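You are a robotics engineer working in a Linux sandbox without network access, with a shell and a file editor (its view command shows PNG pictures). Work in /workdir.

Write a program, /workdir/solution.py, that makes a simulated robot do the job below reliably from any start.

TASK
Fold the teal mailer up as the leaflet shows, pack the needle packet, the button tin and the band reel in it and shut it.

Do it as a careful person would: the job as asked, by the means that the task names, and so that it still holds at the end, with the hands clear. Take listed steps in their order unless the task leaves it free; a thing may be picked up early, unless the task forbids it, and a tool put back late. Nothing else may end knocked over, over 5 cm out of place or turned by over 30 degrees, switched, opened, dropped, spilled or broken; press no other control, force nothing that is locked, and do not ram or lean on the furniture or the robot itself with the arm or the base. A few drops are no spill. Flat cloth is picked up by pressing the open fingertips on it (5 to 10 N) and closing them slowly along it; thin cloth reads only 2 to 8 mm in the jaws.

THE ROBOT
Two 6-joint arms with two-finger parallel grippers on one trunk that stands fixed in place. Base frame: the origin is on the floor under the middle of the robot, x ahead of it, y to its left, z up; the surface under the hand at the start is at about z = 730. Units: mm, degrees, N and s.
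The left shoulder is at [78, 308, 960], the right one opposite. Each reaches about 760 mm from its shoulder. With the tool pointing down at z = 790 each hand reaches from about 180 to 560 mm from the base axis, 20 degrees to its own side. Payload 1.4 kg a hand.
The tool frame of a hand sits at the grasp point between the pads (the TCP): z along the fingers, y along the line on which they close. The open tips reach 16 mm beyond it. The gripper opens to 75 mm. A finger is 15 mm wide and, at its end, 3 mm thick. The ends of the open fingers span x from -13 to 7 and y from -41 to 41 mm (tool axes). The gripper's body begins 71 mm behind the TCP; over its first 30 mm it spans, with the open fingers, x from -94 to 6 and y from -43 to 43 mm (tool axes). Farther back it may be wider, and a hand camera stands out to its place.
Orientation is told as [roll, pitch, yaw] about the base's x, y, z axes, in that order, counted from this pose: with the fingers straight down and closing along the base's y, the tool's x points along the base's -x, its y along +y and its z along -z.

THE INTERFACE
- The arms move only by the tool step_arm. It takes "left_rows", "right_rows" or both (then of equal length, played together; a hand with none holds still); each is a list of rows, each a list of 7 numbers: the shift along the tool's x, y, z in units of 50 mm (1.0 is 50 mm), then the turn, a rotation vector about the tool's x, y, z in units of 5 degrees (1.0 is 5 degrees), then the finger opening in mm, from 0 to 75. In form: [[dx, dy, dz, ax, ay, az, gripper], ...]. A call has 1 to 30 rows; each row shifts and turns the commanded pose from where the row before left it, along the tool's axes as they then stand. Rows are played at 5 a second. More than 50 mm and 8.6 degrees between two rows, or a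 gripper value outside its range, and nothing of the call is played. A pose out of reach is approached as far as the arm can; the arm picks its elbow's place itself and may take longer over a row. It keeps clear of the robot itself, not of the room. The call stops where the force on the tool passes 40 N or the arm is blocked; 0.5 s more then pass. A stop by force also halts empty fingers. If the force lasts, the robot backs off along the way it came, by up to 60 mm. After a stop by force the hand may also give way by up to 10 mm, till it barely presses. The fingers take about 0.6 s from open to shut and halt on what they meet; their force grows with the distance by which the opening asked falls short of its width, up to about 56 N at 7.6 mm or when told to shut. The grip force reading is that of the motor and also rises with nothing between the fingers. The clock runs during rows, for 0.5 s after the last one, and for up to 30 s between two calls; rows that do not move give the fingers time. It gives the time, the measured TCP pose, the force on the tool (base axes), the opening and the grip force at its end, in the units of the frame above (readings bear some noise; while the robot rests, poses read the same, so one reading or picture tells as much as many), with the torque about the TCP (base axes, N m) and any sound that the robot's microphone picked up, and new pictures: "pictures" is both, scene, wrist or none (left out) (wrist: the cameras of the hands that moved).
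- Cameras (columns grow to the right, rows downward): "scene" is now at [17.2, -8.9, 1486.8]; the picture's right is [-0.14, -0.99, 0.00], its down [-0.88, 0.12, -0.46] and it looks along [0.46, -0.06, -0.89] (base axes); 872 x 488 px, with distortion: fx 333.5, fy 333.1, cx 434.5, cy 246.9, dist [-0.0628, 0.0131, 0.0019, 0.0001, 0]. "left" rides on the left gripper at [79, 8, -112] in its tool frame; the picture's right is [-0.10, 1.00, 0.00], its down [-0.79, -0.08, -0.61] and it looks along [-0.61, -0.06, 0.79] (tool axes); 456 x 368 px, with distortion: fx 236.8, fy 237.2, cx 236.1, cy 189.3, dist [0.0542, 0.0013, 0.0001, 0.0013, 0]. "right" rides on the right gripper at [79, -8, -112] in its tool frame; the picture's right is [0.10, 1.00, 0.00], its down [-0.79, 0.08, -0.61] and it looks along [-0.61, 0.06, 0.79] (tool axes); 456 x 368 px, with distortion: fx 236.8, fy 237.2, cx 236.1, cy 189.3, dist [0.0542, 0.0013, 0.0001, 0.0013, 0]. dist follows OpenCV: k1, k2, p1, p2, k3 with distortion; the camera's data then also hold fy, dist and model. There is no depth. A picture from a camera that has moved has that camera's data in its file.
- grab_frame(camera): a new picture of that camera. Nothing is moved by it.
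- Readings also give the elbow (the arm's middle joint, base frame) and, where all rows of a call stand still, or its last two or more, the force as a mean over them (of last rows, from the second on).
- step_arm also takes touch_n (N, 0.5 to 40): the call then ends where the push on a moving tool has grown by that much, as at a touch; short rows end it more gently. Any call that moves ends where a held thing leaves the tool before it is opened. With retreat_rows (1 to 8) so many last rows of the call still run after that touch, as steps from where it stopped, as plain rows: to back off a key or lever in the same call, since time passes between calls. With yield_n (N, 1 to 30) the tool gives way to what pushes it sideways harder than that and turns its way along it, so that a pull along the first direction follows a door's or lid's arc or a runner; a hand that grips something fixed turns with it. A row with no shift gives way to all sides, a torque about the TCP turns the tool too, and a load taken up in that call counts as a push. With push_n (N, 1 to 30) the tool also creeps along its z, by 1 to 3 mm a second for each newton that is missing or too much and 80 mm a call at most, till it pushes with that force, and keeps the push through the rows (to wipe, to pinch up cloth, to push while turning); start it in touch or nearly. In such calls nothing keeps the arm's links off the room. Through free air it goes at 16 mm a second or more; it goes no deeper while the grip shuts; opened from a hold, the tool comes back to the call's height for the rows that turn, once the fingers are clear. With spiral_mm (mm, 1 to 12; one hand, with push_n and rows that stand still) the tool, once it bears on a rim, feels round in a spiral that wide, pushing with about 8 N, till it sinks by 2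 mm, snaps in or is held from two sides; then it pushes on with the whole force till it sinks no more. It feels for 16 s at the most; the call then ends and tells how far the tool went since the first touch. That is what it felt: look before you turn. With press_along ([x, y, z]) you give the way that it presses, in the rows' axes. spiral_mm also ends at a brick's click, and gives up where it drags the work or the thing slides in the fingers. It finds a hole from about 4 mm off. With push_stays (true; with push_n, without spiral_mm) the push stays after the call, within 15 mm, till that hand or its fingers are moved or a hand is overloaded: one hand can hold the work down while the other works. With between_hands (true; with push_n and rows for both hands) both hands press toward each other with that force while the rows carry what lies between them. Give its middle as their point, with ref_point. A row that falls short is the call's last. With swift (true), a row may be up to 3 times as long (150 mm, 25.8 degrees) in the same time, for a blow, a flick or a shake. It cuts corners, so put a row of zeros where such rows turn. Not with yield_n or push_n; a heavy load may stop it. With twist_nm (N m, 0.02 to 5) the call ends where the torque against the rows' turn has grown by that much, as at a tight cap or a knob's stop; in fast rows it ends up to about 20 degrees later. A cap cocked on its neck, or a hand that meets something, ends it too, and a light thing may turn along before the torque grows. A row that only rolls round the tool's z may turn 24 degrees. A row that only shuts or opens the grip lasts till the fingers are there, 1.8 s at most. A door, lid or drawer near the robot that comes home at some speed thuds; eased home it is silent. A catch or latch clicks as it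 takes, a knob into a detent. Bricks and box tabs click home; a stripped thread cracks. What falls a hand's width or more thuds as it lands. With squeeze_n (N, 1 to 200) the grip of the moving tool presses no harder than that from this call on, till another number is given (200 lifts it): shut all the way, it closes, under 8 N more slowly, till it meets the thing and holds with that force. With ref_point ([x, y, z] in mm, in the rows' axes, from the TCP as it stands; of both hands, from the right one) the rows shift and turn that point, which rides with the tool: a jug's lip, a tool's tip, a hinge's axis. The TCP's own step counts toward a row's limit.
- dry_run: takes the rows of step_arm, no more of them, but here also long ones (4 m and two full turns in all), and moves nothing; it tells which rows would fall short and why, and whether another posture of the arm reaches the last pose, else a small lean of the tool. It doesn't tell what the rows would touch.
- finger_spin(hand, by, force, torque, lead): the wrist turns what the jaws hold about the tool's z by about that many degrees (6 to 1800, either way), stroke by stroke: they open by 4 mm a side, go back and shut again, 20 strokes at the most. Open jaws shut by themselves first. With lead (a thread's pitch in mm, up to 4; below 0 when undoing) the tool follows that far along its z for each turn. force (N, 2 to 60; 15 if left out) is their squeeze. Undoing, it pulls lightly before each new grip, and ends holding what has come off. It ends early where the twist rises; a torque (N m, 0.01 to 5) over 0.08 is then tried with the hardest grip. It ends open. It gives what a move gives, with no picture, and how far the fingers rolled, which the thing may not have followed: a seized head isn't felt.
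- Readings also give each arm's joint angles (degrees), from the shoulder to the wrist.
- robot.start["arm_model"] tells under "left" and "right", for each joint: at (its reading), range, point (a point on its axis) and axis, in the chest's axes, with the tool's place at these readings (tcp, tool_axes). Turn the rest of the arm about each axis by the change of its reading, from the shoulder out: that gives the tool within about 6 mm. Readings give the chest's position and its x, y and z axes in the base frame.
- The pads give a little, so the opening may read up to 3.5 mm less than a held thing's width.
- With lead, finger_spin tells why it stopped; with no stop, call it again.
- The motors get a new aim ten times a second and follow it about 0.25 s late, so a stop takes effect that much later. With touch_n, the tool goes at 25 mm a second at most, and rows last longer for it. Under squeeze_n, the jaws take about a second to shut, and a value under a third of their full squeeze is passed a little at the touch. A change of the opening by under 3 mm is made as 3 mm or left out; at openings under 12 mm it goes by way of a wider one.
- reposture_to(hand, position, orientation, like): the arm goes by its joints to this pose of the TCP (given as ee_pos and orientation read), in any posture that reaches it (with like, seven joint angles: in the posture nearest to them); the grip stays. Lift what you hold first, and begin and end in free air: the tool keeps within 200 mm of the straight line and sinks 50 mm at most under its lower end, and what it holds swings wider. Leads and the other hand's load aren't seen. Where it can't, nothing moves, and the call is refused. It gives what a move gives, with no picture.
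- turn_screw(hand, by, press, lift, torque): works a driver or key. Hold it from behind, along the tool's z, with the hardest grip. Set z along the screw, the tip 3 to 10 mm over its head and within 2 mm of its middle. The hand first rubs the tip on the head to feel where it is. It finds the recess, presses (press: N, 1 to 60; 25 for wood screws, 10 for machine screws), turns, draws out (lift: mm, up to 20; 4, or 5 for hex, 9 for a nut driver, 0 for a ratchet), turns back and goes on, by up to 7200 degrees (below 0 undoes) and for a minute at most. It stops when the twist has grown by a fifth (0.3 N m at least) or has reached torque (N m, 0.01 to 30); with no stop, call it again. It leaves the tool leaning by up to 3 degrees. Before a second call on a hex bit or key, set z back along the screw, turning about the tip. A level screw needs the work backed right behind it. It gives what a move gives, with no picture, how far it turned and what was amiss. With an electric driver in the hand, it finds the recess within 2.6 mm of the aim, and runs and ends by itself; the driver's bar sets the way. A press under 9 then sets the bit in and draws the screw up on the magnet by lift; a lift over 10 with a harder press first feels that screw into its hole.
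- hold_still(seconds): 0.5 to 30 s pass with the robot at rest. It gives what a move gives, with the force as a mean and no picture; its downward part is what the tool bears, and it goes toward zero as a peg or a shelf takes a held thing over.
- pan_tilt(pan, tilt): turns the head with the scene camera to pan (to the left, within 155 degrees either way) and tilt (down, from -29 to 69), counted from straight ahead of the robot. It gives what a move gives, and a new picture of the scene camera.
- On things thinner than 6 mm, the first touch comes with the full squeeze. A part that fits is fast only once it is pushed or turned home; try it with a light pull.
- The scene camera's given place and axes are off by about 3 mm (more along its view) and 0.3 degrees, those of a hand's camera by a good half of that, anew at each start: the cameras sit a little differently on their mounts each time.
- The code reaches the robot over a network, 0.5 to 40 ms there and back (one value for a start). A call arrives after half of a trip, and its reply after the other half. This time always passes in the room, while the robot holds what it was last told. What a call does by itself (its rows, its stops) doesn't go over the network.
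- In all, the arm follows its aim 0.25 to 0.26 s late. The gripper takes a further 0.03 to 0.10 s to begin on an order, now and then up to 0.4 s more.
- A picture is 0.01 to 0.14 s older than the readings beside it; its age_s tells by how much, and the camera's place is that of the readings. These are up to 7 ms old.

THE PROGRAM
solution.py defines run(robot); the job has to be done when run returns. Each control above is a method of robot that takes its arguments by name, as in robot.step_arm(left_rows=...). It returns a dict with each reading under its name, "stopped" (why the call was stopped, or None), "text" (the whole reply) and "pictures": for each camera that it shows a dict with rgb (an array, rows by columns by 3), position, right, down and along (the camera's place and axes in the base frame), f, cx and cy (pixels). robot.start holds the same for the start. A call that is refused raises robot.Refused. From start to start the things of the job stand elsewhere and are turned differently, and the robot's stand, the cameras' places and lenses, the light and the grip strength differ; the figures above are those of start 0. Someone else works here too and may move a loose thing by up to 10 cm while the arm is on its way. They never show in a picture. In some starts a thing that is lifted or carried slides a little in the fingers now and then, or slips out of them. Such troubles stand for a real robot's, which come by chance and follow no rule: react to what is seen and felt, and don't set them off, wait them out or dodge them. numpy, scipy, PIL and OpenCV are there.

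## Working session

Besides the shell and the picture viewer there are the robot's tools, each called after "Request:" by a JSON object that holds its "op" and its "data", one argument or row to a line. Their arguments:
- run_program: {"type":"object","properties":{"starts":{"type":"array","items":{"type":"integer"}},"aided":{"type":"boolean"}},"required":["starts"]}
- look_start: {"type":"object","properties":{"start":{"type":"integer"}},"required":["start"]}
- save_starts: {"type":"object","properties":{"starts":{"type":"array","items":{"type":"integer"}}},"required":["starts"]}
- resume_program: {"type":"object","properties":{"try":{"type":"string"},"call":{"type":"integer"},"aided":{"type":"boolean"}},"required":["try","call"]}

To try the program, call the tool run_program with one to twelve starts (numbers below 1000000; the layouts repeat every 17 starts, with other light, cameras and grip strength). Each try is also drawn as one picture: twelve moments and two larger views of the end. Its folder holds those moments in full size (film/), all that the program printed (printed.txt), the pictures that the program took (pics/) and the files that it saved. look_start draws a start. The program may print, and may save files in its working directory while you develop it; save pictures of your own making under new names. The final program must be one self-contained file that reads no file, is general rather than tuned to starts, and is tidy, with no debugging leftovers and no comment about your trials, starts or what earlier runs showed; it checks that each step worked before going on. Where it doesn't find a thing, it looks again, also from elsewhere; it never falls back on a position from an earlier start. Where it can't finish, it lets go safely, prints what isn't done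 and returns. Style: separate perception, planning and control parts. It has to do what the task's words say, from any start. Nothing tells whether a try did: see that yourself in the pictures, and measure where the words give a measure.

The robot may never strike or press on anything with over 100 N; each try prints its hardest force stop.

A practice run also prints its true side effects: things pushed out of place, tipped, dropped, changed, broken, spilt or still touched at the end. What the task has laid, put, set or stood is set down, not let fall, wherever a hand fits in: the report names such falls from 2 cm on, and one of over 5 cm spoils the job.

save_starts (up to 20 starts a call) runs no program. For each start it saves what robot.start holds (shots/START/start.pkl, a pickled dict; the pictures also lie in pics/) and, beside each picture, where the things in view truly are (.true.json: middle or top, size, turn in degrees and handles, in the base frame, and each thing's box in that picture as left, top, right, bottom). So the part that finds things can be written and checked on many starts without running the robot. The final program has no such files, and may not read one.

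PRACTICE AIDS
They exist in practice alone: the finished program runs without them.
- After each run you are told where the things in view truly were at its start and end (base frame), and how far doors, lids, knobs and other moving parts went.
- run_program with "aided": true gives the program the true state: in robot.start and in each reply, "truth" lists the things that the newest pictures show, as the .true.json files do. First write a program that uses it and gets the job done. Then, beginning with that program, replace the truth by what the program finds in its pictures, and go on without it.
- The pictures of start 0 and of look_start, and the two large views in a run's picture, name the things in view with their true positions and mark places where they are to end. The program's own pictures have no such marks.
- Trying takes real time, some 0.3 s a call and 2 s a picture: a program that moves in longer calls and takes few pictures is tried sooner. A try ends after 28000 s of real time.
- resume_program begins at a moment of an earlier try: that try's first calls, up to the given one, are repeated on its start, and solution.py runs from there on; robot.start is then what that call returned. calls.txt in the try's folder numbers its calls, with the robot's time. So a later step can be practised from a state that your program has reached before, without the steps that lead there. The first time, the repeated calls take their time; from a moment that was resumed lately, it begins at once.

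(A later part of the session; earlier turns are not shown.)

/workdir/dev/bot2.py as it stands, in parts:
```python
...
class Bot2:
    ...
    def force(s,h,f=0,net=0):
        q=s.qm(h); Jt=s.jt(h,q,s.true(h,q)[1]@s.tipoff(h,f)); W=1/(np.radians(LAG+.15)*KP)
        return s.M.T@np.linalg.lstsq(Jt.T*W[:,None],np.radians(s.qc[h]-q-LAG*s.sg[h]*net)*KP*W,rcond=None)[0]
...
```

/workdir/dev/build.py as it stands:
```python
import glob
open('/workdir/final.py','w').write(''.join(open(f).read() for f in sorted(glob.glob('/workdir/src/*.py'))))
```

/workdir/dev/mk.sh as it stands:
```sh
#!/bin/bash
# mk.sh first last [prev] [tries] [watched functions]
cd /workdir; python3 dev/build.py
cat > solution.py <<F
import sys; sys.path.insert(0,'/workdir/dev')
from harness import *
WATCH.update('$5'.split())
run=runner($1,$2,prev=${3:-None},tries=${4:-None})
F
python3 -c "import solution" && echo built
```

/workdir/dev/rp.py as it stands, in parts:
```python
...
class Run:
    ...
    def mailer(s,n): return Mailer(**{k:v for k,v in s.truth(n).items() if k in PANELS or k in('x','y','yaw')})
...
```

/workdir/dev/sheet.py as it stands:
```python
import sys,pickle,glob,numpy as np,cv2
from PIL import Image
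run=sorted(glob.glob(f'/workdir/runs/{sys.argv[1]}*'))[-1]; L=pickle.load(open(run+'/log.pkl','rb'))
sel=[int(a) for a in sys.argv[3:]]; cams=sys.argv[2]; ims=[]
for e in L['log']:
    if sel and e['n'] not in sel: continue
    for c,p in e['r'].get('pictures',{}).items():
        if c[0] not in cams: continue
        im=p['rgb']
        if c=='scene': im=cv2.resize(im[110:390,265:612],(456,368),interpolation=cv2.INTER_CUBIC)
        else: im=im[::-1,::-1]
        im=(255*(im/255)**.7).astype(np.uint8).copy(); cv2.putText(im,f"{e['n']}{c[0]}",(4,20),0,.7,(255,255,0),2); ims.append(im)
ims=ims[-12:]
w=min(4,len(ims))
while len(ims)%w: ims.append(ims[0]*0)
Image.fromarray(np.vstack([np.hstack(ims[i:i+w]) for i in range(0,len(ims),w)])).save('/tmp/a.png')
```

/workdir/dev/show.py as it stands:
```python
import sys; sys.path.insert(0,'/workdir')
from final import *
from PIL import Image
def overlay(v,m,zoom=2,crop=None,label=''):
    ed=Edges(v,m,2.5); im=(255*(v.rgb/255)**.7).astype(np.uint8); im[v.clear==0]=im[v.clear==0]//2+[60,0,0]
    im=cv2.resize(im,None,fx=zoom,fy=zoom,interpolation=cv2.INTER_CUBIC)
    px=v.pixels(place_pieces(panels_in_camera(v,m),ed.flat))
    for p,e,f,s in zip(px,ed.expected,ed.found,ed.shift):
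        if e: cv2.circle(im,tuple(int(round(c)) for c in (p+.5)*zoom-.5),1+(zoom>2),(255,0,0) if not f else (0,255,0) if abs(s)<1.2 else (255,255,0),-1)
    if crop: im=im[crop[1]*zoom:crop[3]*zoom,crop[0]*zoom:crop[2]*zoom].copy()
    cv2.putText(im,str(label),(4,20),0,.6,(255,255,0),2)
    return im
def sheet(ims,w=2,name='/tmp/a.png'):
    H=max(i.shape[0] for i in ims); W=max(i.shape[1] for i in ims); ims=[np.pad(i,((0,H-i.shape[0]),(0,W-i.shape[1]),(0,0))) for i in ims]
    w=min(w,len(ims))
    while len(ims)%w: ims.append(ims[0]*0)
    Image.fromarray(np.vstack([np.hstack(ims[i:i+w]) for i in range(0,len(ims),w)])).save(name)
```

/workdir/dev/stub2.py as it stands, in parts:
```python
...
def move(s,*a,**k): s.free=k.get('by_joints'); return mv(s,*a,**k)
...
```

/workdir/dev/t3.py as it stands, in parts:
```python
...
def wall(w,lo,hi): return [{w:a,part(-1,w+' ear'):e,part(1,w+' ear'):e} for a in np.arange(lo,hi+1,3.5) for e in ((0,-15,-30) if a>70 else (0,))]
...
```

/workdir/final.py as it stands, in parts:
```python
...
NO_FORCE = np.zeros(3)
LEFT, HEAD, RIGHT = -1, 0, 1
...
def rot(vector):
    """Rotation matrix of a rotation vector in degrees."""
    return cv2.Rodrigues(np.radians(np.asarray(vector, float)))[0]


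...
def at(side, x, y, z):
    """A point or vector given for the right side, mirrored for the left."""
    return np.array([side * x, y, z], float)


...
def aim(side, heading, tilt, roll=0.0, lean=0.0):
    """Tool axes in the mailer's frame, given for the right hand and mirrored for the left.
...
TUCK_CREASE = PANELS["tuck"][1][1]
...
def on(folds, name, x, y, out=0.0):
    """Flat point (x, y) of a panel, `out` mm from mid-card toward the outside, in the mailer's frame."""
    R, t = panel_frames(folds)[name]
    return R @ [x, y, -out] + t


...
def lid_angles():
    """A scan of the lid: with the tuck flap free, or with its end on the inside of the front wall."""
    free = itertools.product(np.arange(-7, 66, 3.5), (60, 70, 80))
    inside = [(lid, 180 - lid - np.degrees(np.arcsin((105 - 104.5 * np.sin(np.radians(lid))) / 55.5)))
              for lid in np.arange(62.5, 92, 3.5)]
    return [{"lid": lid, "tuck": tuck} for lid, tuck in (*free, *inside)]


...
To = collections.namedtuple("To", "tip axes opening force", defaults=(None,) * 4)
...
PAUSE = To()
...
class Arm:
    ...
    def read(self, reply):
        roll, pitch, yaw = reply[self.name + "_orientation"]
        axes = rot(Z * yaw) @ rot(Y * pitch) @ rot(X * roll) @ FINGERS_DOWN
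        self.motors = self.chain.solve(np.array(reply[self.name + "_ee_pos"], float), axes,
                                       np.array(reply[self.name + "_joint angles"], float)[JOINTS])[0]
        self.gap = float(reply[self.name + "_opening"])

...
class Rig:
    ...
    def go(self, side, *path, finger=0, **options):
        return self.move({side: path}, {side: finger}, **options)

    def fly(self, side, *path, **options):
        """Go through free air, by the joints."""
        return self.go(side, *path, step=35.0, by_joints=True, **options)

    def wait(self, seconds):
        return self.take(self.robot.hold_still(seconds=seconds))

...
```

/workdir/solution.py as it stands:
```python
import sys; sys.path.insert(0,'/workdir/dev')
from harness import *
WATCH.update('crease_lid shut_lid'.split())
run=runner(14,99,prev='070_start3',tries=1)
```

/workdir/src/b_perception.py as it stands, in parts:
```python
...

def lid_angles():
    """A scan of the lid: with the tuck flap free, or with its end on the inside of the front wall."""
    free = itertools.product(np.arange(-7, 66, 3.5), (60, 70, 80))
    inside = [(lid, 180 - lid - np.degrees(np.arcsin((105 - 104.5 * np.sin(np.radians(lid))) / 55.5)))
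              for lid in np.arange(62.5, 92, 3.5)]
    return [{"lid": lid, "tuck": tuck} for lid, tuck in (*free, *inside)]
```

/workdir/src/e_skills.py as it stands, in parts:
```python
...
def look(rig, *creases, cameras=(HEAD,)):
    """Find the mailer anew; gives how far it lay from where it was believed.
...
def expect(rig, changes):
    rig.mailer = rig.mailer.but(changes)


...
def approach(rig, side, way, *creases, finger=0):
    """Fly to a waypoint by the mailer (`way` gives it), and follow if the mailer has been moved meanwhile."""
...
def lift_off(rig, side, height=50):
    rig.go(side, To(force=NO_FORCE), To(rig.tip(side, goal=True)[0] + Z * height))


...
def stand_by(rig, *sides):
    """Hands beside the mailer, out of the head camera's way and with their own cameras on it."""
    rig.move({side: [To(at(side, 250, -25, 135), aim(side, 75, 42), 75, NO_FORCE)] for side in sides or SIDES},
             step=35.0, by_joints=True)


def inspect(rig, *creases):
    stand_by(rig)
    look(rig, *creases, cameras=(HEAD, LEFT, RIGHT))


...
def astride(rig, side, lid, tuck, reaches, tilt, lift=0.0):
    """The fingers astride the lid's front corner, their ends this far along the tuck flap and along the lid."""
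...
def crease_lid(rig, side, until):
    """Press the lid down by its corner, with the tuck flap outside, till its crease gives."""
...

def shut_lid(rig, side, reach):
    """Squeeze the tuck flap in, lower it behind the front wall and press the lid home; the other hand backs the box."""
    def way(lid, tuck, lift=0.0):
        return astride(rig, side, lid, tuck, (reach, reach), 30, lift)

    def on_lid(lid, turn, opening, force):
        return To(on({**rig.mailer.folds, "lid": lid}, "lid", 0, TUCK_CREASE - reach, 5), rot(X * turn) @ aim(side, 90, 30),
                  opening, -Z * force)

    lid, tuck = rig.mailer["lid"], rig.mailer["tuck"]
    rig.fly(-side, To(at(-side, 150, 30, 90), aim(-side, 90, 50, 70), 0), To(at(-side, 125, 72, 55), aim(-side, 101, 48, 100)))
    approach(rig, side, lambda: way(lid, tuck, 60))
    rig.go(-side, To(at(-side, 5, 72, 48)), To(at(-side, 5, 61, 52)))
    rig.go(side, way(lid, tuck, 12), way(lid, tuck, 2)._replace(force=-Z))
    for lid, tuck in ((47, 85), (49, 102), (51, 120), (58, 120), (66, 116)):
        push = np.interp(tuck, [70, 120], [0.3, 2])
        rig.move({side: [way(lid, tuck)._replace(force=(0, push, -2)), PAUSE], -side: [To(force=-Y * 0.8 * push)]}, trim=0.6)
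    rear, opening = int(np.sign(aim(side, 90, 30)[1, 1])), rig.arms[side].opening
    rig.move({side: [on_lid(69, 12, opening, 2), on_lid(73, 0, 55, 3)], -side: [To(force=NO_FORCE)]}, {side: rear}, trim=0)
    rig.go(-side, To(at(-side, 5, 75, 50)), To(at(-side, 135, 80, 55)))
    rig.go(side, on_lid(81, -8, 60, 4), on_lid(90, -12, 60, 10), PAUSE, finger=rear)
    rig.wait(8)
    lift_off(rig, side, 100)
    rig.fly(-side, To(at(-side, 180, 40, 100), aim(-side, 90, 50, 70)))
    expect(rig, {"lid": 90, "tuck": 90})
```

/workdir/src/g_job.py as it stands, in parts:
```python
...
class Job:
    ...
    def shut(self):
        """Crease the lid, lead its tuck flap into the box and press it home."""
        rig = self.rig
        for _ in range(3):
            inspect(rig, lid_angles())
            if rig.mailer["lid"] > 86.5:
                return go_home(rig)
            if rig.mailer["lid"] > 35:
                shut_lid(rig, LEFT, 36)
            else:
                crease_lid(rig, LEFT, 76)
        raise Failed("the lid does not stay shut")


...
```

View /tmp/a.png

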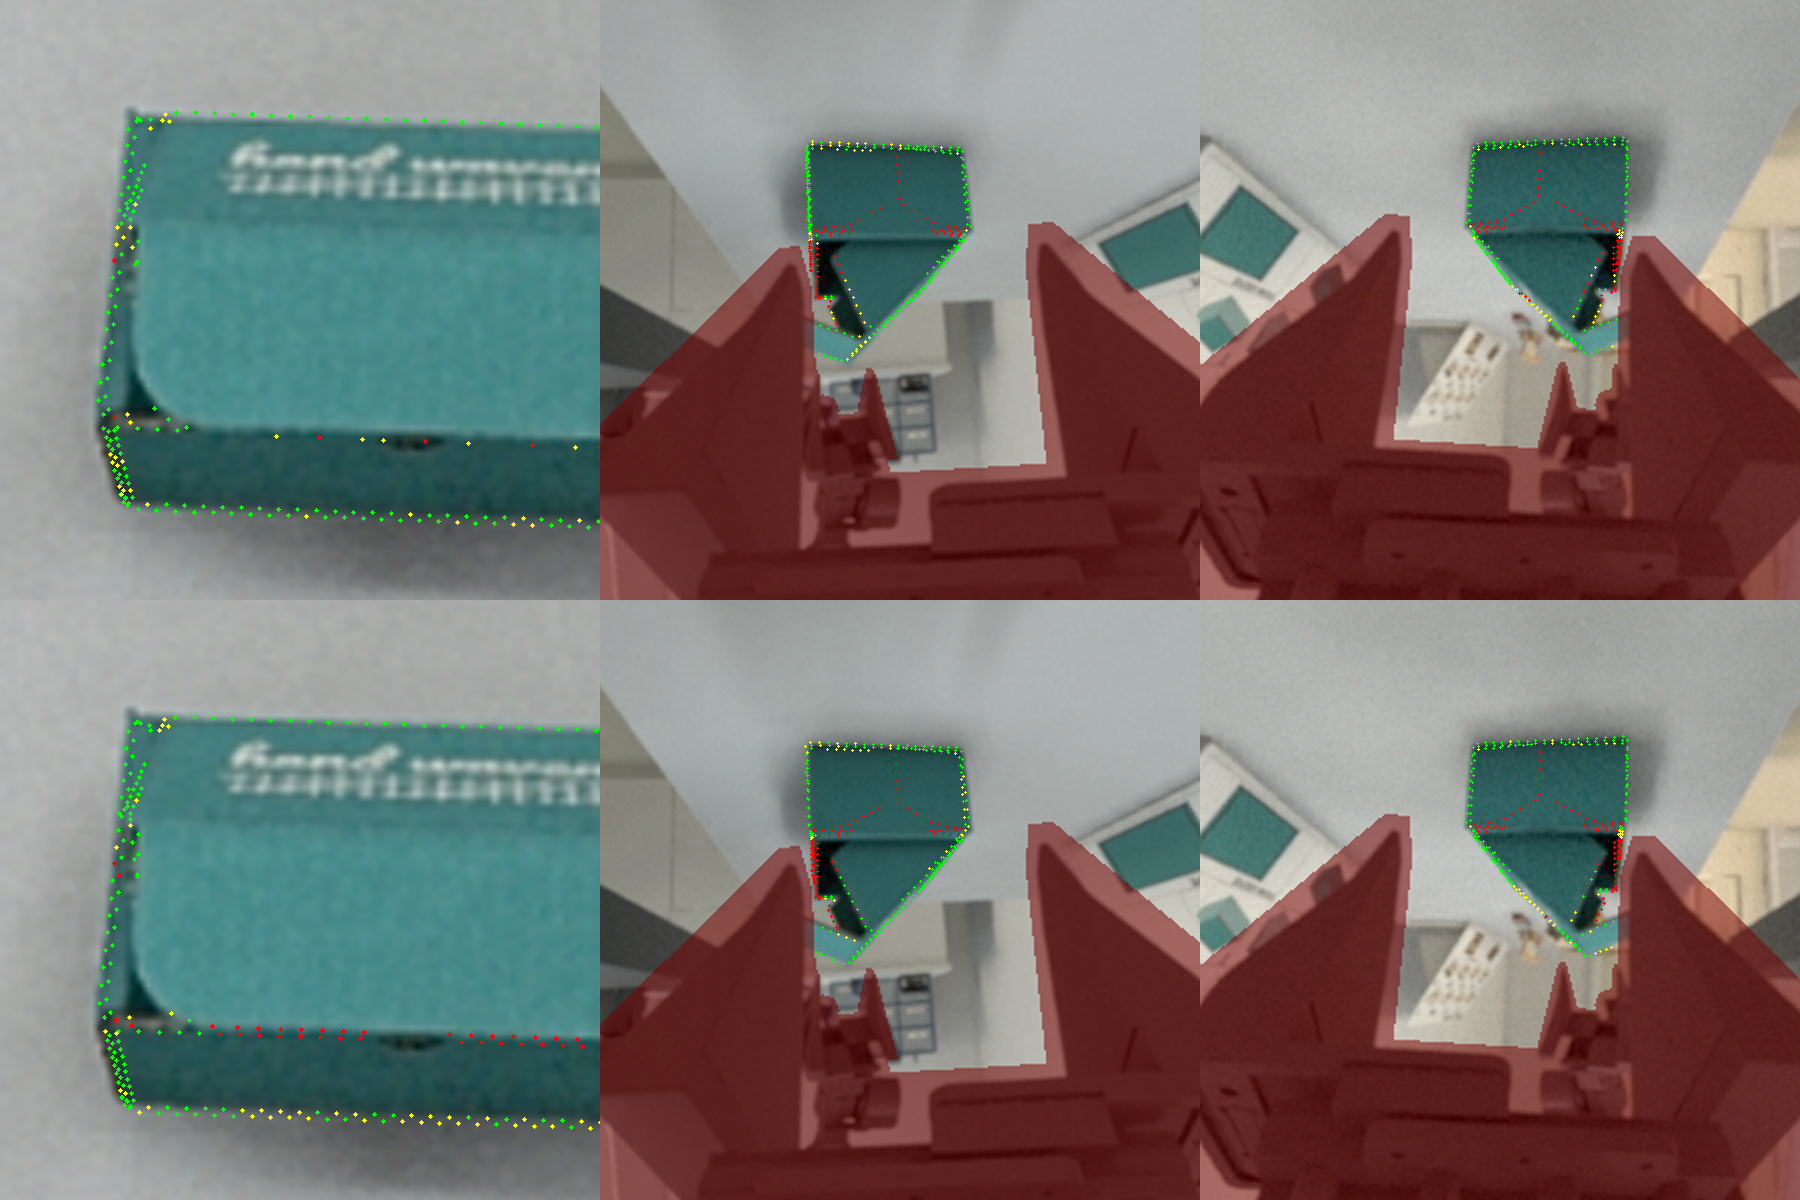

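```bash
cd /workdir && python3 - <<'E'
s=open('src/e_skills.py').read()
i=s.index('def shut_lid(rig, side, reach):')
s=s[:i]+'''def shut_lid(rig, side, reach):
    """Push the tuck flap in with one finger and press the lid down with the other; the other hand backs the box."""
    rear = int(np.sign(aim(side, 90, 30)[1, 1]))

    def way(lid, tuck, slack, lift=0.0):
        tip, axes, opening, _ = astride(rig, side, lid, tuck, (reach, 34), 30, lift)
        push = rot(X * (lid + tuck)) @ -Y * np.interp(tuck, [rig.mailer["tuck"], 118], [0, 3.2])
        return To(tip - axes[:, 1] * rear * (opening / 2 + 1), axes, min(75, opening + slack),
                  push + rot(X * lid) @ -Y * (slack < 1))

    def on_lid(lid, turn, opening, force):
        return To(on({**rig.mailer.folds, "lid": lid}, "lid", 0, TUCK_CREASE - 34, 5), rot(X * turn) @ aim(side, 90, 30),
                  opening, -Z * force)

    lid, tuck = rig.mailer["lid"], rig.mailer["tuck"]
    rig.fly(-side, To(at(-side, 150, 30, 90), aim(-side, 90, 50, 70), 0), To(at(-side, 125, 72, 55), aim(-side, 101, 48, 100)))
    approach(rig, side, lambda: way(lid, tuck, 14, 60), finger=-rear)
    rig.move({side: [way(lid, tuck, 14, 10)], -side: [To(at(-side, 5, 72, 48)), To(at(-side, 5, 61, 52))]}, {side: -rear})
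    for station in ((lid, tuck, 14), (min(lid, 47), 86, 14), (46, 103, 14), (46, 117, 14), (47, 118, 6), (53, 118, 0),
                    (60, 118, 0), (67, 114, 0)):
        rig.move({side: [way(*station), PAUSE], -side: [To(force=-Y * way(*station).force[1])]}, {side: -rear}, trim=0.6)
    opening = rig.arms[side].opening
    rig.move({side: [on_lid(70, 12, opening, 2), on_lid(74, 0, 55, 3)], -side: [To(force=NO_FORCE)]}, {side: rear})
    rig.go(-side, To(at(-side, 5, 75, 50)), To(at(-side, 135, 80, 55)))
    rig.go(side, on_lid(81, -8, 60, 4), on_lid(90, -12, 60, 10), PAUSE, finger=rear)
    rig.wait(8)
    lift_off(rig, side, 100)
    rig.fly(-side, To(at(-side, 180, 40, 100), aim(-side, 90, 50, 70)))
    expect(rig, {"lid": 90, "tuck": 90})
'''
open('src/e_skills.py','w').write(s)
s=open('src/g_job.py').read()
s=s.replace("inspect(rig, lid_angles())",'inspect(rig, "back", lid_angles())').replace("shut_lid(rig, LEFT, 36)","shut_lid(rig, LEFT, 34)")
open('src/g_job.py','w').write(s)
E
dev/mk.sh 14 99 "'070_start3'" 1 "crease_lid shut_lid" && python3 dev/stub2.py 14 14 3 8 10
```

```text
built
3 403 835; 8 420 862; 10 425 874; 
```

Request:
{"op": "resume_program", "data": {
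  "try": "070_start3",
  "call": 556,
  "aided": true
}}

```text
start 3: the program ran to its end; ended at 1124 s after 41 calls; force stops 0; side effects: none; picture: runs/074_start3/film.png
truly, at the start (base frame, mm): teal mailer middle [383.0, 81.0, 731.0], turned -59.0 degrees; needle packet middle [554.0, -309.0, 738.0], turned -90.0 degrees; teal mailer inside top [387.0, 83.0, 733.0], turned -59.0 degrees; button tin middle [416.0, 369.0, 738.0], turned 20.0 degrees; band reel middle [426.0, -190.0, 738.0], turned 31.0 degrees; teal mailer right front ear middle [369.0, -60.0, 731.0], turned to -0.0 degrees (shut 90.0, open 0.0); teal mailer left outer wall middle [320.0, 188.0, 731.0], turned to -0.0 degrees (shut 90.0, open 0.0); teal mailer left front ear middle [253.0, 136.0, 731.0], turned to -0.0 degrees (shut 90.0, open 0.0); teal mailer front wall middle [310.0, 37.0, 731.0], turned to 0.0 degrees (shut 90.0, open 0.0); teal mailer left wall top middle [302.0, 218.0, 731.0], turned to 0.0 degrees (shut 90.0, open 0.0); teal mailer right outer wall middle [447.0, -27.0, 731.0], turned to -0.0 degrees (shut 90.0, open 0.0); teal mailer right wall top middle [465.0, -57.0, 731.0], turned to 0.0 degrees (shut 90.0, open 0.0); teal mailer left inner wall middle [284.0, 248.0, 731.0], turned to 0.0 degrees (shut 90.0, open 0.0); teal mailer right inner wall middle [482.0, -86.0, 731.0], turned to 0.0 degrees (shut 90.0, open 0.0); teal mailer left back ear middle [398.0, 222.0, 731.0], turned to 0.0 degrees (shut 90.0, open 0.0); teal mailer back wall middle [457.0, 125.0, 731.0], turned to -0.0 degrees (shut 90.0, open 0.0)
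truly, at the end (base frame, mm): frame riser middle [315.0, 566.0, 737.0], turned 90.0 degrees; wing nut middle [385.0, 566.0, 739.0], turned 16.0 degrees; frame riser middle [315.0, 624.0, 737.0], turned 90.0 degrees; wing nut middle [385.0, 624.0, 739.0], turned 4.0 degrees; teal mailer right wall top middle [375.0, -90.0, 795.0], turned to 89.8 degrees (shut 90.0, open 0.0); teal mailer left wall top middle [392.0, 89.0, 795.0], turned to 82.5 degrees (shut 90.0, open 0.0); frame riser middle [315.0, 682.0, 737.0], turned 90.0 degrees; wing nut middle [385.0, 682.0, 739.0], turned -8.0 degrees; teal mailer right outer wall middle [374.0, -94.0, 763.0], turned to 89.6 degrees (shut 90.0, open 0.0); heddle block middle [475.0, 665.0, 751.0], turned -84.0 degrees; teal mailer left outer wall middle [393.0, 92.0, 763.0], turned to 89.6 degrees (shut 90.0, open 0.0); teal mailer right inner wall middle [375.0, -87.0, 764.0], turned to 89.5 degrees (shut 90.0, open 0.0); teal mailer right lid wing middle [377.0, -81.0, 769.0], turned to 93.2 degrees (shut 90.0, open 0.0); teal mailer left inner wall middle [392.0, 85.0, 764.0], turned to 96.8 degrees (shut 90.0, open 0.0); wound shuttle middle [560.0, 655.0, 739.0], turned -93.0 degrees; heddle block middle [475.0, 730.0, 751.0], turned -96.0 degrees
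truly, parts that move: teal mailer right front ear turns from 90 (shut) to 0 (open) degrees: -0 at the start, -0 to 89.5 on the way, 89.5 at the end; teal mailer left outer wall turns from 90 (shut) to 0 (open) degrees: -0 at the start, -0 to 89.6 on the way, 89.6 at the end; teal mailer left front ear turns from 90 (shut) to 0 (open) degrees: -0 at the start, -0 to 89.5 on the way, 89.5 at the end; teal mailer front wall turns from 90 (shut) to 0 (open) degrees: 0 at the start, 0 to 90.7 on the way, 89.3 at the end; teal mailer left wall top turns from 90 (shut) to 0 (open) degrees: 0 at the start, 0 to 82.5 on the way, 82.5 at the end; teal mailer right outer wall turns from 90 (shut) to 0 (open) degrees: -0 at the start, -0 to 89.6 on the way, 89.6 at the end; teal mailer right wall top turns from 90 (shut) to 0 (open) degrees: 0 at the start, 0 to 89.9 on the way, 89.8 at the end; teal mailer left inner wall turns from 90 (shut) to 0 (open) degrees: 0 at the start, 0 to 96.9 on the way, 96.8 at the end
```

```bash
cd /workdir && cat runs/074_start3/out.txt | cut -c1-200 | sed -n 12,40p; python3 dev/rp.py 074_start3 575 595 | cut -c1-200 | grep -v look:
```

```text
#574 inspect (388,0,-93) d(1,0,-1) B=92/91 L=48/47 T=70/68 rt=81/90 ri=98/90
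#575 t=1082 true (387,0,-92) tilt 0 B=91 F=90 L=47 T=68 lw=93 rw=93
#576 t=1085 true (387,0,-92) tilt 0 B=91 F=90 L=47 T=68 lw=93 rw=93
#577 approach (390,0,-93) d(3,0,-1) rt=81/90 ri=98/90
#578 t=1087 true (387,0,-93) tilt 0 B=91 F=90 L=47 T=68 lw=93 rw=93
#579 t=1088 true (387,0,-93) tilt 0 B=91 F=90 L=48 T=68 lw=93 rw=93
#580 t=1089 true (387,0,-93) tilt 0 B=91 F=90 L=53 T=73 lw=93 rw=93
#581 t=1090 true (389,-1,-93) tilt 0 B=91 F=90 L=57 T=81 lw=93 rw=93
#582 t=1091 true (392,-3,-94) tilt 0 B=91 F=90 L=56 T=96 lw=93 rw=93
#583 t=1092 true (393,-4,-93) tilt 0 B=91 F=90 L=56 T=102 lw=93 rw=93
#584 t=1093 true (393,-4,-93) tilt 0 B=90 F=90 L=58 T=102 lw=93 rw=93
#585 t=1094 true (395,-11,-92) tilt 0 B=90 F=90 L=58 T=102 lw=93 rw=93
#586 t=1096 true (391,-7,-95) tilt 0 B=90 F=91 L=67 T=108 lw=93 rw=93
#587 t=1098 true (386,-2,-96) tilt 0 B=91 F=90 L=77 T=100 lw=93 rw=93
#588 t=1100 true (386,-2,-96) tilt 0 B=91 F=90 L=77 T=100 lw=93 rw=93
#589 t=1102 true (386,-2,-96) tilt 0 B=91 F=89 L=91 T=88 lw=93 rw=93
#591 t=1113 true (386,-2,-96) tilt 0 B=91 F=89 L=91 T=88 lw=93 rw=93
#592 t=1115 true (383,-1,-96) tilt 0 B=91 F=89 L=91 T=88 lw=93 rw=93
#596 inspect (385,-0,-96) d(2,1,0) B=92/91 L=91/91 T=90/88 rt=81/90 ri=98/90
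== end #597 t=1124
575 shut_lid:1767 r [126.2  71.3  56.9] e[ 1.2 -0.6  1.9] F[-0.6  0.3 -0.3] o0 scene right
576 approach:1267 l [ -0.1 -52.6 176.5] e[-0.1 -0.6 -4. ] F[-0.5  0.1  1.7] o72 scene left
578 shut_lid:1769 l [ -0.9 -58.1 126.6] e[-0.9 -1.2 -4.2] F[-0.4  0.1  2.3] o72 | r [ 7.6 58.8 49.2] e[ 2.6 -2.2 -2.8] F[-0.6  0.1 -0.5] o0 scene right left
579 shut_lid:1772 l [ -1.7 -59.9 119.6] e[-1.6 -2.  -1.2] F[-0.   0.3  2.1] o72 | r [ 5.4 60.5 53.4] e[ 0.3 -0.4  1.4] F[ 0.3 -0.5 -0.1] o0 scene right left
580 shut_lid:1772 l [ -1.3 -53.1 113.4] e[-1.3 -0.7 -1. ] F[ 0.5  1.  -0.3] o65 | r [ 5.5 59.8 54.6] e[ 0.4 -1.   2.7] F[-0.  -0.9 -0. ] o0 scene right left
581 shut_lid:1772 l [ -2.3 -47.9 108.6] e[-2.2 -3.5 -0.9] F[ 1.1  2.6 -1.3] o59 | r [ 5.  60.1 57.1] e[-0.1 -0.7  5.2] F[-0.6 -1.6 -0.1] o0 scene right left
582 shut_lid:1772 l [ -0.9 -39.9 106.5] e[-0.9 -2.6  0.7] F[ 1.2  4.1 -1.7] o52 | r [ 2.9 64.6 57.1] e[-2.2  3.9  5.2] F[-0.1 -3.1 -0.2] o0 scene right left
583 shut_lid:1772 l [ -0.1 -37.4 105.2] e[-0.1  0.1  1.3] F[ 1.5  4.7 -2.8] o44 | r [ 2.6 64.6 56.4] e[-2.5  4.   4.6] F[ 0.5 -3.6  0.1] o0 scene right left
584 shut_lid:1772 l [  0.9 -39.7  98.6] e[1.  1.4 4.2] F[ 2.5  4.8 -4.7] o38 | r [ 3.5 64.7 55.3] e[-1.7  4.1  3.5] F[ 0.8 -3.6  0.1] o0 scene right left
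585 shut_lid:1772 l [  9.2 -38.5  96.4] e[ 9.2  5.5 13.6] F[ 2.8  6.4 -6.9] o38 | r [ 5.2 67.  53.9] e[-0.   6.5  2.1] F[ 0.7 -4.6 -0.2] o0 scene right left
586 shut_lid:1772 l [  5.  -44.4  71.2] e[5.  3.5 0.3] F[-0.8  1.9 -0.9] o39 | r [ 7.2 63.1 52.3] e[2.  2.7 0.6] F[-0.3 -4.1 -0.4] o0 scene right left
587 shut_lid:1774 l [ -4.  -10.6  82.1] e[-4.   4.2 -4.8] F[ 0.2 -1.4 -0.9] o55 | r [ 7.7 60.  50.1] e[ 2.4 -0.4 -1.6] F[ 0.  -0.4  0.3] o0 scene right left
588 shut_lid:1775 r [135.4  80.   55.9] e[0.3 0.1 0.9] F[ 0.  -0.   0.2] o0 scene right
589 shut_lid:1776 l [ -5.9 -14.2  65.5] e[-5.9  4.1 -2.1] F[  1.1  -0.5 -10.1] o59 scene left
590 shut_lid:1777 
591 lift_off:1281 l [ -5.1 -45.6 168.8] e[-5.1  3.1 -5.3] F[ 0.9 -0.4  0.5] o60 scene left
592 shut_lid:1779 r [181.3  39.1  99.8] e[ 1.2 -0.9 -0.2] F[-0.4  0.2  0.1] o0 scene right
593 stand_by:1502 l [-252.4  -25.   135.8] e[-2.4  0.1  0.8] F[0.5 0.  1.2] o75 | r [249.9 -25.6 138.2] e[-0.1 -0.6  3.2] F[-1.   1.  -2.6] o74
```

```bash
cd /workdir && python3 dev/sheet.py 074_start3 srl 579 580 581 582
```

```text
(no output)
```

View /tmp/a.png

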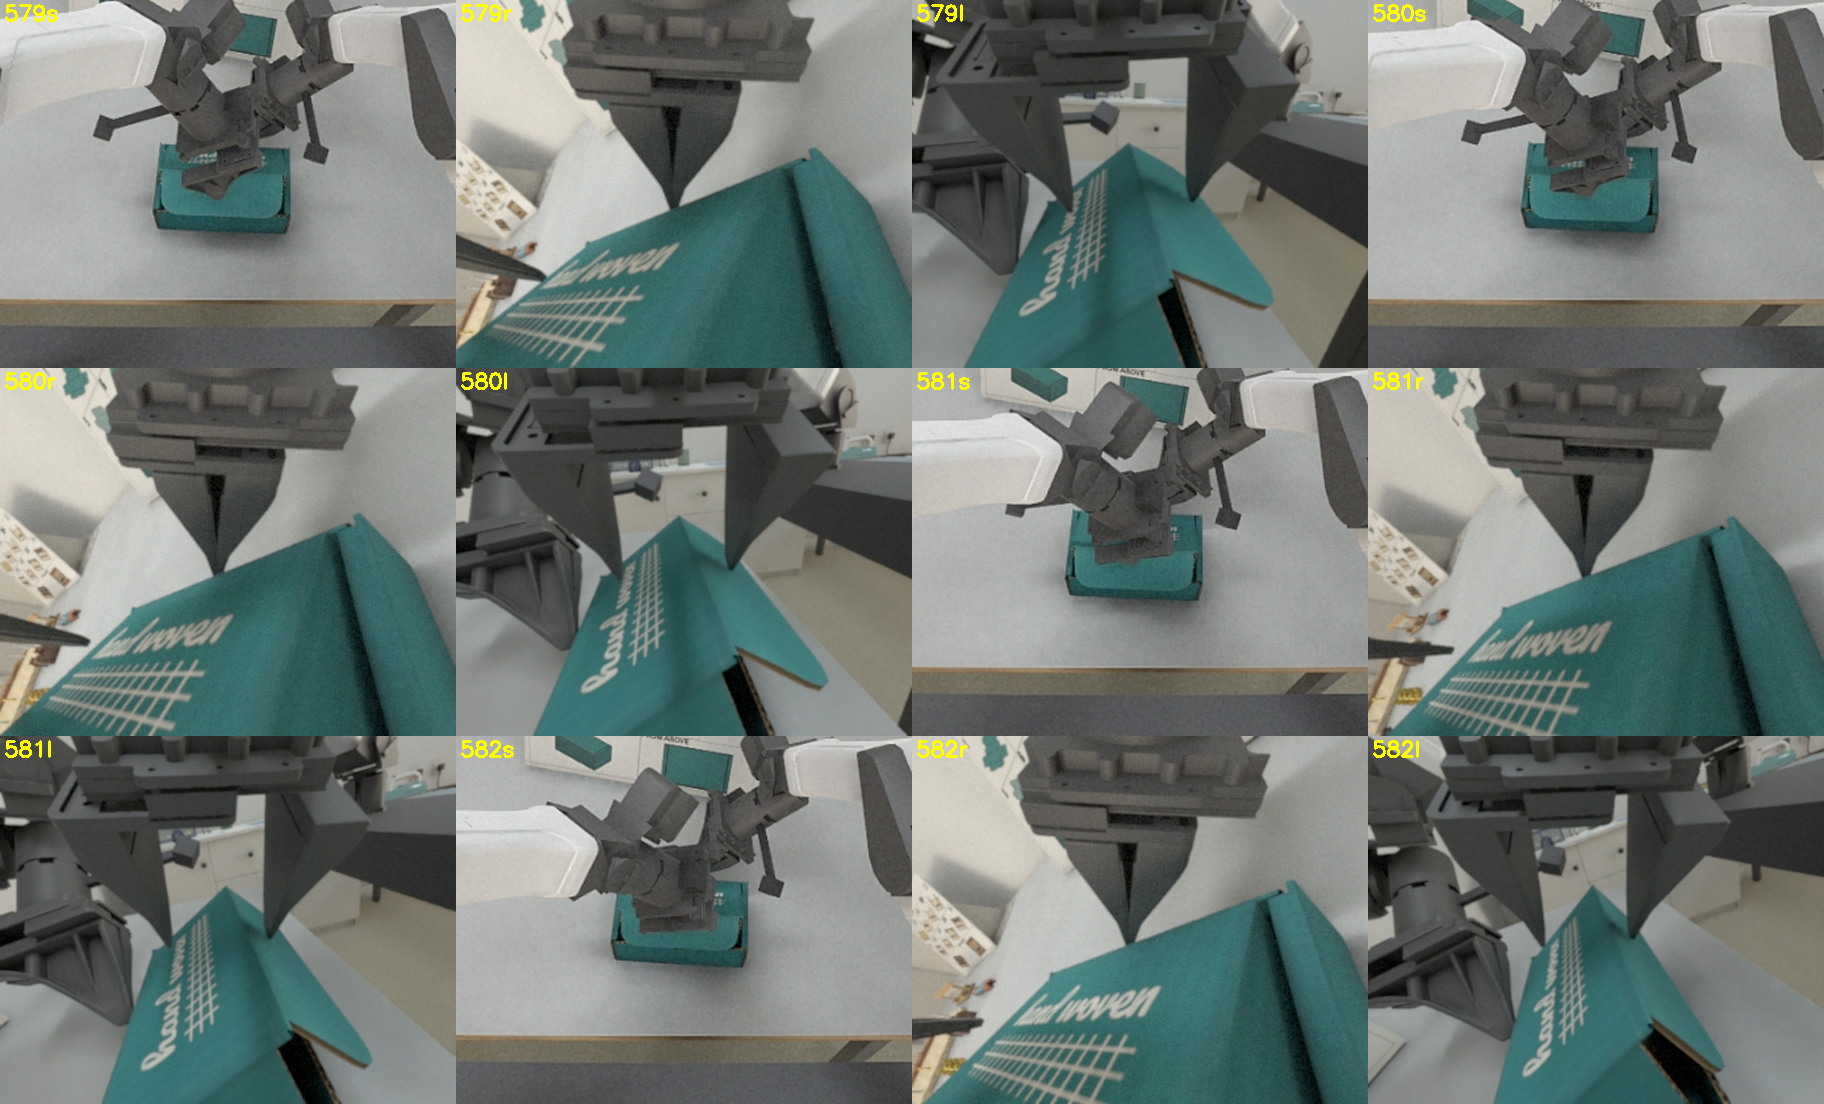

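```bash
cd /workdir && python3 - <<'E'
s=open('src/e_skills.py').read()
i=s.index('def shut_lid(rig, side, reach):')
s=s[:i]+'''def shut_lid(rig, side):
    """Push the tuck flap in with one finger and press the lid down with the other; the other hand backs the box."""
    rear = int(np.sign(aim(side, 90, 30)[1, 1]))

    def way(lid, tuck, slack, lift=0.0):
        reach = np.interp(lid, [54, 67], [41, 36])
        tip, axes, opening, _ = astride(rig, side, lid, tuck, (reach, 34), 30, lift)
        push = (rot(X * (lid + tuck)) @ -Y * np.interp(tuck, [rig.mailer["tuck"], 118], [0, 135 / reach])
                + rot(X * lid) @ -Y * np.interp(lid, [45, 67], [0.8, 2]) * (slack < 1))
        return To(tip - axes[:, 1] * rear * (opening / 2 + 1), axes, min(75, opening + slack), push)

    def on_lid(lid, turn, opening, force):
        return To(on({**rig.mailer.folds, "lid": lid}, "lid", 0, TUCK_CREASE - 34, 5), rot(X * turn) @ aim(side, 90, 30),
                  opening, -Z * force)

    lid, tuck = rig.mailer["lid"], rig.mailer["tuck"]
    rig.fly(-side, To(at(-side, 150, 30, 90), aim(-side, 90, 50, 70), 0), To(at(-side, 125, 72, 55), aim(-side, 101, 48, 100)))
    approach(rig, side, lambda: way(lid, tuck, 10, 60), finger=-rear)
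    rig.move({side: [way(lid, tuck, 10, 10)], -side: [To(at(-side, 5, 72, 48)), To(at(-side, 5, 61, 52))]}, {side: -rear})
    lid = max(lid, 45)
    for station in ((rig.mailer["lid"], tuck, 10), (lid + 1, 85, 8), (lid + 2, 102, 4), (max(lid, 48), 118, 0), (54, 120, 0),
                    (61, 119, 0), (67, 114, 0)):
        rig.move({side: [way(*station), PAUSE], -side: [To(force=-Y * way(*station).force[1])]}, {side: -rear}, trim=0.6)
    opening = rig.arms[side].opening
    rig.move({side: [on_lid(69, 12, opening, 2.5), on_lid(72, 0, 55, 3)], -side: [To(force=NO_FORCE)]}, {side: rear})
    rig.go(-side, To(at(-side, 5, 75, 50)), To(at(-side, 135, 80, 55)))
    rig.fly(-side, To(at(-side, 180, 40, 100), aim(-side, 90, 50, 70)))
    stand_by(rig, -side)
    expect(rig, {"lid": 72, "tuck": 90})
    look(rig, lid_angles(60, 80), cameras=(HEAD, -side))
    if rig.mailer["tuck"] > 86:
        rig.go(side, on_lid(81, -8, 60, 4), on_lid(90, -12, 60, 10), PAUSE, finger=rear)
        rig.wait(8)
        expect(rig, {"lid": 90, "tuck": 90})
    lift_off(rig, side, 110)
'''
open('src/e_skills.py','w').write(s)
s=open('src/b_perception.py').read()
i=s.index('def lid_angles():')
s=s[:i]+'''def lid_angles(low, high):
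    """A scan of the lid: with the tuck flap free, or with its end on the inside of the front wall."""
    lids = np.arange(low, high + 1, 3.5)
    inside = [(lid, 180 - lid - np.degrees(np.arcsin((105 - 104.5 * np.sin(np.radians(lid))) / 55.5)))
              for lid in lids[lids > 62]]
    return [{"lid": lid, "tuck": tuck} for lid, tuck in (*itertools.product(lids[lids < 80], (56, 66, 76)), *inside)]
'''
open('src/b_perception.py','w').write(s)
s=open('src/g_job.py').read()
s=s.replace("lid_angles())",'lid_angles(-7, 91))').replace("shut_lid(rig, LEFT, 34)","shut_lid(rig, LEFT)").replace("crease_lid(rig, LEFT, 76)","crease_lid(rig, LEFT, 68)").replace('elif rig.mailer["lid"] > 35','if rig.mailer["lid"] > 30').replace('rig.mailer["lid"] > 35','rig.mailer["lid"] > 30')
open('src/g_job.py','w').write(s)
E
dev/mk.sh 14 99 "'070_start3'" 1 "crease_lid shut_lid" && python3 dev/stub2.py 14 14 3 8 10
```

```text
built
3 402 837; 8 419 863; 10 424 876; 
```

Request:
{"op": "resume_program", "data": {
  "try": "070_start3",
  "call": 556,
  "aided": true
}}

```text
start 3: the program ran to its end; ended at 1127 s after 42 calls; force stops 0; side effects: none; picture: runs/075_start3/film.png
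truly, at the start (base frame, mm): teal mailer middle [383.0, 81.0, 731.0], turned -59.0 degrees; needle packet middle [554.0, -309.0, 738.0], turned -90.0 degrees; teal mailer inside top [387.0, 83.0, 733.0], turned -59.0 degrees; button tin middle [416.0, 369.0, 738.0], turned 20.0 degrees; band reel middle [426.0, -190.0, 738.0], turned 31.0 degrees; teal mailer right front ear middle [369.0, -60.0, 731.0], turned to -0.0 degrees (shut 90.0, open 0.0); teal mailer left outer wall middle [320.0, 188.0, 731.0], turned to -0.0 degrees (shut 90.0, open 0.0); teal mailer left front ear middle [253.0, 136.0, 731.0], turned to -0.0 degrees (shut 90.0, open 0.0); teal mailer front wall middle [310.0, 37.0, 731.0], turned to 0.0 degrees (shut 90.0, open 0.0); teal mailer left wall top middle [302.0, 218.0, 731.0], turned to 0.0 degrees (shut 90.0, open 0.0); teal mailer right outer wall middle [447.0, -27.0, 731.0], turned to -0.0 degrees (shut 90.0, open 0.0); teal mailer right wall top middle [465.0, -57.0, 731.0], turned to 0.0 degrees (shut 90.0, open 0.0); teal mailer left inner wall middle [284.0, 248.0, 731.0], turned to 0.0 degrees (shut 90.0, open 0.0); teal mailer right inner wall middle [482.0, -86.0, 731.0], turned to 0.0 degrees (shut 90.0, open 0.0); teal mailer left back ear middle [398.0, 222.0, 731.0], turned to 0.0 degrees (shut 90.0, open 0.0); teal mailer back wall middle [457.0, 125.0, 731.0], turned to -0.0 degrees (shut 90.0, open 0.0)
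truly, at the end (base frame, mm): frame riser middle [315.0, 566.0, 737.0], turned 90.0 degrees; wing nut middle [385.0, 566.0, 739.0], turned 16.0 degrees; frame riser middle [315.0, 624.0, 737.0], turned 90.0 degrees; wing nut middle [385.0, 624.0, 739.0], turned 4.0 degrees; teal mailer right wall top middle [382.0, -91.0, 795.0], turned to 89.8 degrees (shut 90.0, open 0.0); teal mailer left wall top middle [389.0, 89.0, 795.0], turned to 82.4 degrees (shut 90.0, open 0.0); frame riser middle [315.0, 682.0, 737.0], turned 90.0 degrees; wing nut middle [385.0, 682.0, 739.0], turned -8.0 degrees; teal mailer right outer wall middle [382.0, -94.0, 763.0], turned to 89.6 degrees (shut 90.0, open 0.0); heddle block middle [475.0, 665.0, 751.0], turned -84.0 degrees; teal mailer left outer wall middle [389.0, 93.0, 763.0], turned to 89.6 degrees (shut 90.0, open 0.0); teal mailer right inner wall middle [382.0, -87.0, 764.0], turned to 89.5 degrees (shut 90.0, open 0.0); teal mailer right lid wing middle [384.0, -81.0, 769.0], turned to 93.2 degrees (shut 90.0, open 0.0); teal mailer left inner wall middle [389.0, 86.0, 764.0], turned to 96.9 degrees (shut 90.0, open 0.0); wound shuttle middle [560.0, 655.0, 739.0], turned -93.0 degrees; heddle block middle [475.0, 730.0, 751.0], turned -96.0 degrees
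truly, parts that move: teal mailer right front ear turns from 90 (shut) to 0 (open) degrees: -0 at the start, -0 to 89.5 on the way, 89.5 at the end; teal mailer left outer wall turns from 90 (shut) to 0 (open) degrees: -0 at the start, -0 to 89.6 on the way, 89.6 at the end; teal mailer left front ear turns from 90 (shut) to 0 (open) degrees: -0 at the start, -0 to 89.5 on the way, 89.5 at the end; teal mailer front wall turns from 90 (shut) to 0 (open) degrees: 0 at the start, 0 to 89.6 on the way, 89.2 at the end; teal mailer left wall top turns from 90 (shut) to 0 (open) degrees: 0 at the start, 0 to 82.4 on the way, 82.4 at the end; teal mailer right outer wall turns from 90 (shut) to 0 (open) degrees: -0 at the start, -0 to 89.6 on the way, 89.6 at the end; teal mailer right wall top turns from 90 (shut) to 0 (open) degrees: 0 at the start, 0 to 89.9 on the way, 89.8 at the end; teal mailer left inner wall turns from 90 (shut) to 0 (open) degrees: 0 at the start, 0 to 96.9 on the way, 96.9 at the end
```

```bash
cd /workdir && cat runs/075_start3/out.txt | cut -c1-200 | sed -n 9,42p; python3 dev/rp.py 075_start3 575 595 | cut -c1-200 | grep -v look:
```

```text
#567 t=1061 true (387,0,-92) tilt 0 B=91 F=90 L=69 T=74 lw=93 rw=93
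#569 t=1072 true (387,0,-92) tilt 0 B=91 F=90 L=41 T=68 lw=93 rw=93
#573 inspect (388,0,-92) d(1,0,-0) B=92/91 L=42/41 T=67/68 rt=81/90 ri=98/90
#574 t=1082 true (387,0,-92) tilt 0 B=91 F=90 L=41 T=68 lw=93 rw=93
#575 t=1084 true (387,0,-92) tilt 0 B=91 F=90 L=41 T=68 lw=93 rw=93
#576 approach (390,0,-92) d(3,0,0) rt=81/90 ri=98/90
#577 t=1087 true (387,0,-92) tilt 0 B=91 F=90 L=41 T=68 lw=93 rw=93
#578 t=1088 true (387,0,-92) tilt 0 B=91 F=90 L=42 T=68 lw=93 rw=93
#579 t=1090 true (387,0,-92) tilt 0 B=91 F=90 L=47 T=82 lw=93 rw=93
#580 t=1091 true (387,0,-92) tilt 0 B=91 F=90 L=49 T=98 lw=93 rw=93
#581 t=1092 true (387,-1,-92) tilt 0 B=91 F=90 L=52 T=112 lw=93 rw=93
#582 t=1093 true (389,-4,-92) tilt 0 B=91 F=90 L=58 T=112 lw=93 rw=93
#583 t=1094 true (390,-5,-92) tilt 0 B=91 F=90 L=61 T=113 lw=93 rw=93
#584 t=1095 true (390,-5,-92) tilt 0 B=91 F=90 L=63 T=112 lw=93 rw=93
#585 t=1097 true (389,-3,-92) tilt 0 B=91 F=90 L=73 T=102 lw=93 rw=93
#586 t=1099 true (388,-3,-92) tilt 0 B=91 F=90 L=74 T=102 lw=93 rw=93
#587 t=1101 true (388,-3,-92) tilt 0 B=91 F=90 L=74 T=102 lw=93 rw=93
#588 t=1104 true (388,-2,-92) tilt 0 B=91 F=90 L=74 T=102 lw=93 rw=93
#590 shut_lid (390,-2,-93) d(2,0,-1) L=75/74 T=103/102 rt=81/90 ri=98/90
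#591 t=1107 true (388,-2,-92) tilt 0 B=91 F=89 L=91 T=88 lw=93 rw=93
#593 t=1118 true (388,-2,-92) tilt 0 B=91 F=89 L=91 T=88 lw=93 rw=93
#597 inspect (387,-0,-92) d(-1,2,-0) B=92/91 L=92/91 T=88/88 rt=81/90 ri=98/90
== end #598 t=1128
575 approach:1267 l [ -1.  -48.9 187.4] e[-1.  -0.1 -3.2] F[0.3 0.2 0.7] o75 scene left
577 shut_lid:1770 l [ -0.5 -57.7 138.9] e[-0.5 -0.3 -2.5] F[0.3 0.2 0.8] o75 | r [ 7.  58.4 49.8] e[ 1.9 -2.6 -2.2] F[-0.4  0.2 -0.2] o0 scene right left
578 shut_lid:1774 l [ -2.  -60.  128.6] e[-2.  -0.9 -2.9] F[0.6 0.3 0.8] o75 | r [ 6.3 58.2 50.1] e[ 1.3 -2.6 -1.8] F[-0.3  0.3 -0. ] o0 scene right left
579 shut_lid:1774 l [ -2.7 -59.3 110.7] e[-2.6 -1.6 -0.8] F[ 0.9  0.9 -0.5] o65 | r [ 5.5 58.5 52.1] e[ 0.5 -2.3  0.2] F[ 0.1 -0.6  0.2] o0 scene right left
580 shut_lid:1774 l [ -3.5 -49.6 100.5] e[-3.5  0.1 -0.9] F[ 1.4  2.1 -1.5] o54 | r [ 5.3 58.7 53.1] e[ 0.2 -2.1  1.2] F[ 0.  -1.5  0.2] o0 scene right left
581 shut_lid:1774 l [ -3.4 -42.8  93.2] e[-3.3 -2.5 -1.7] F[ 1.9  3.6 -2.5] o42 | r [ 5.3 58.8 54.2] e[ 0.2 -1.9  2.4] F[-0.3 -1.8  0. ] o0 scene right left
582 shut_lid:1774 l [ -0.6 -42.5  83.4] e[-0.5 -0.9 -1.4] F[ 1.3  2.8 -1.3] o42 | r [ 4.6 61.  55.9] e[-0.6  0.4  4.1] F[-0.8 -1.5 -0.3] o0 scene right left
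583 shut_lid:1774 l [  0.7 -41.9  77.5] e[0.8 2.1 1.4] F[ 0.7  2.  -0.5] o39 | r [ 3.7 62.3 56. ] e[-1.5  1.7  4.2] F[-0.6 -1.8 -0.3] o0 scene right left
584 shut_lid:1774 l [  1.3 -43.9  72.7] e[1.3 4.2 4.3] F[ 0.3  1.1 -0.3] o40 | r [ 3.6 62.4 54.1] e[-1.6  1.8  2.4] F[-0.  -2.1 -0.2] o0 scene right left
585 shut_lid:1776 l [-2.3 -9.4 85.8] e[-2.3  4.8 -3.2] F[ 0.  -1.3 -1.2] o56 | r [ 5.3 60.9 52.9] e[0.1 0.4 1.2] F[ 0.3 -0.2  0.3] o0 scene right left
586 shut_lid:1777 r [135.5  79.   56.6] e[ 0.5 -1.   1.6] F[0.  0.  0.3] o0 scene right
587 shut_lid:1778 r [181.5  39.  100.6] e[ 1.5 -0.9  0.6] F[-0.9  0.6 -0.4] o0 scene right
588 stand_by:1502 r [250.1 -25.9 137.4] e[ 0.1 -0.8  2.4] F[-0.7  0.7 -1.6] o75 scene right
591 shut_lid:1783 l [ -5.8 -14.7  65.4] e[-5.7  3.8 -1.9] F[ 0.7 -0.7 -9. ] o60 scene left
592 shut_lid:1784 
593 lift_off:1281 l [ -2.9 -46.3 179.4] e[-2.8  2.6 -4.4] F[ 0.6 -0.3  0.4] o60 scene left
594 stand_by:1502 l [-254.2  -24.9  136.4] e[-4.2  0.2  1.4] F[ 1.4  0.6 -0.6] o75 | r [250.2 -25.3 137.6] e[ 0.2 -0.3  2.7] F[-0.9  0.8 -1.9] o75
```

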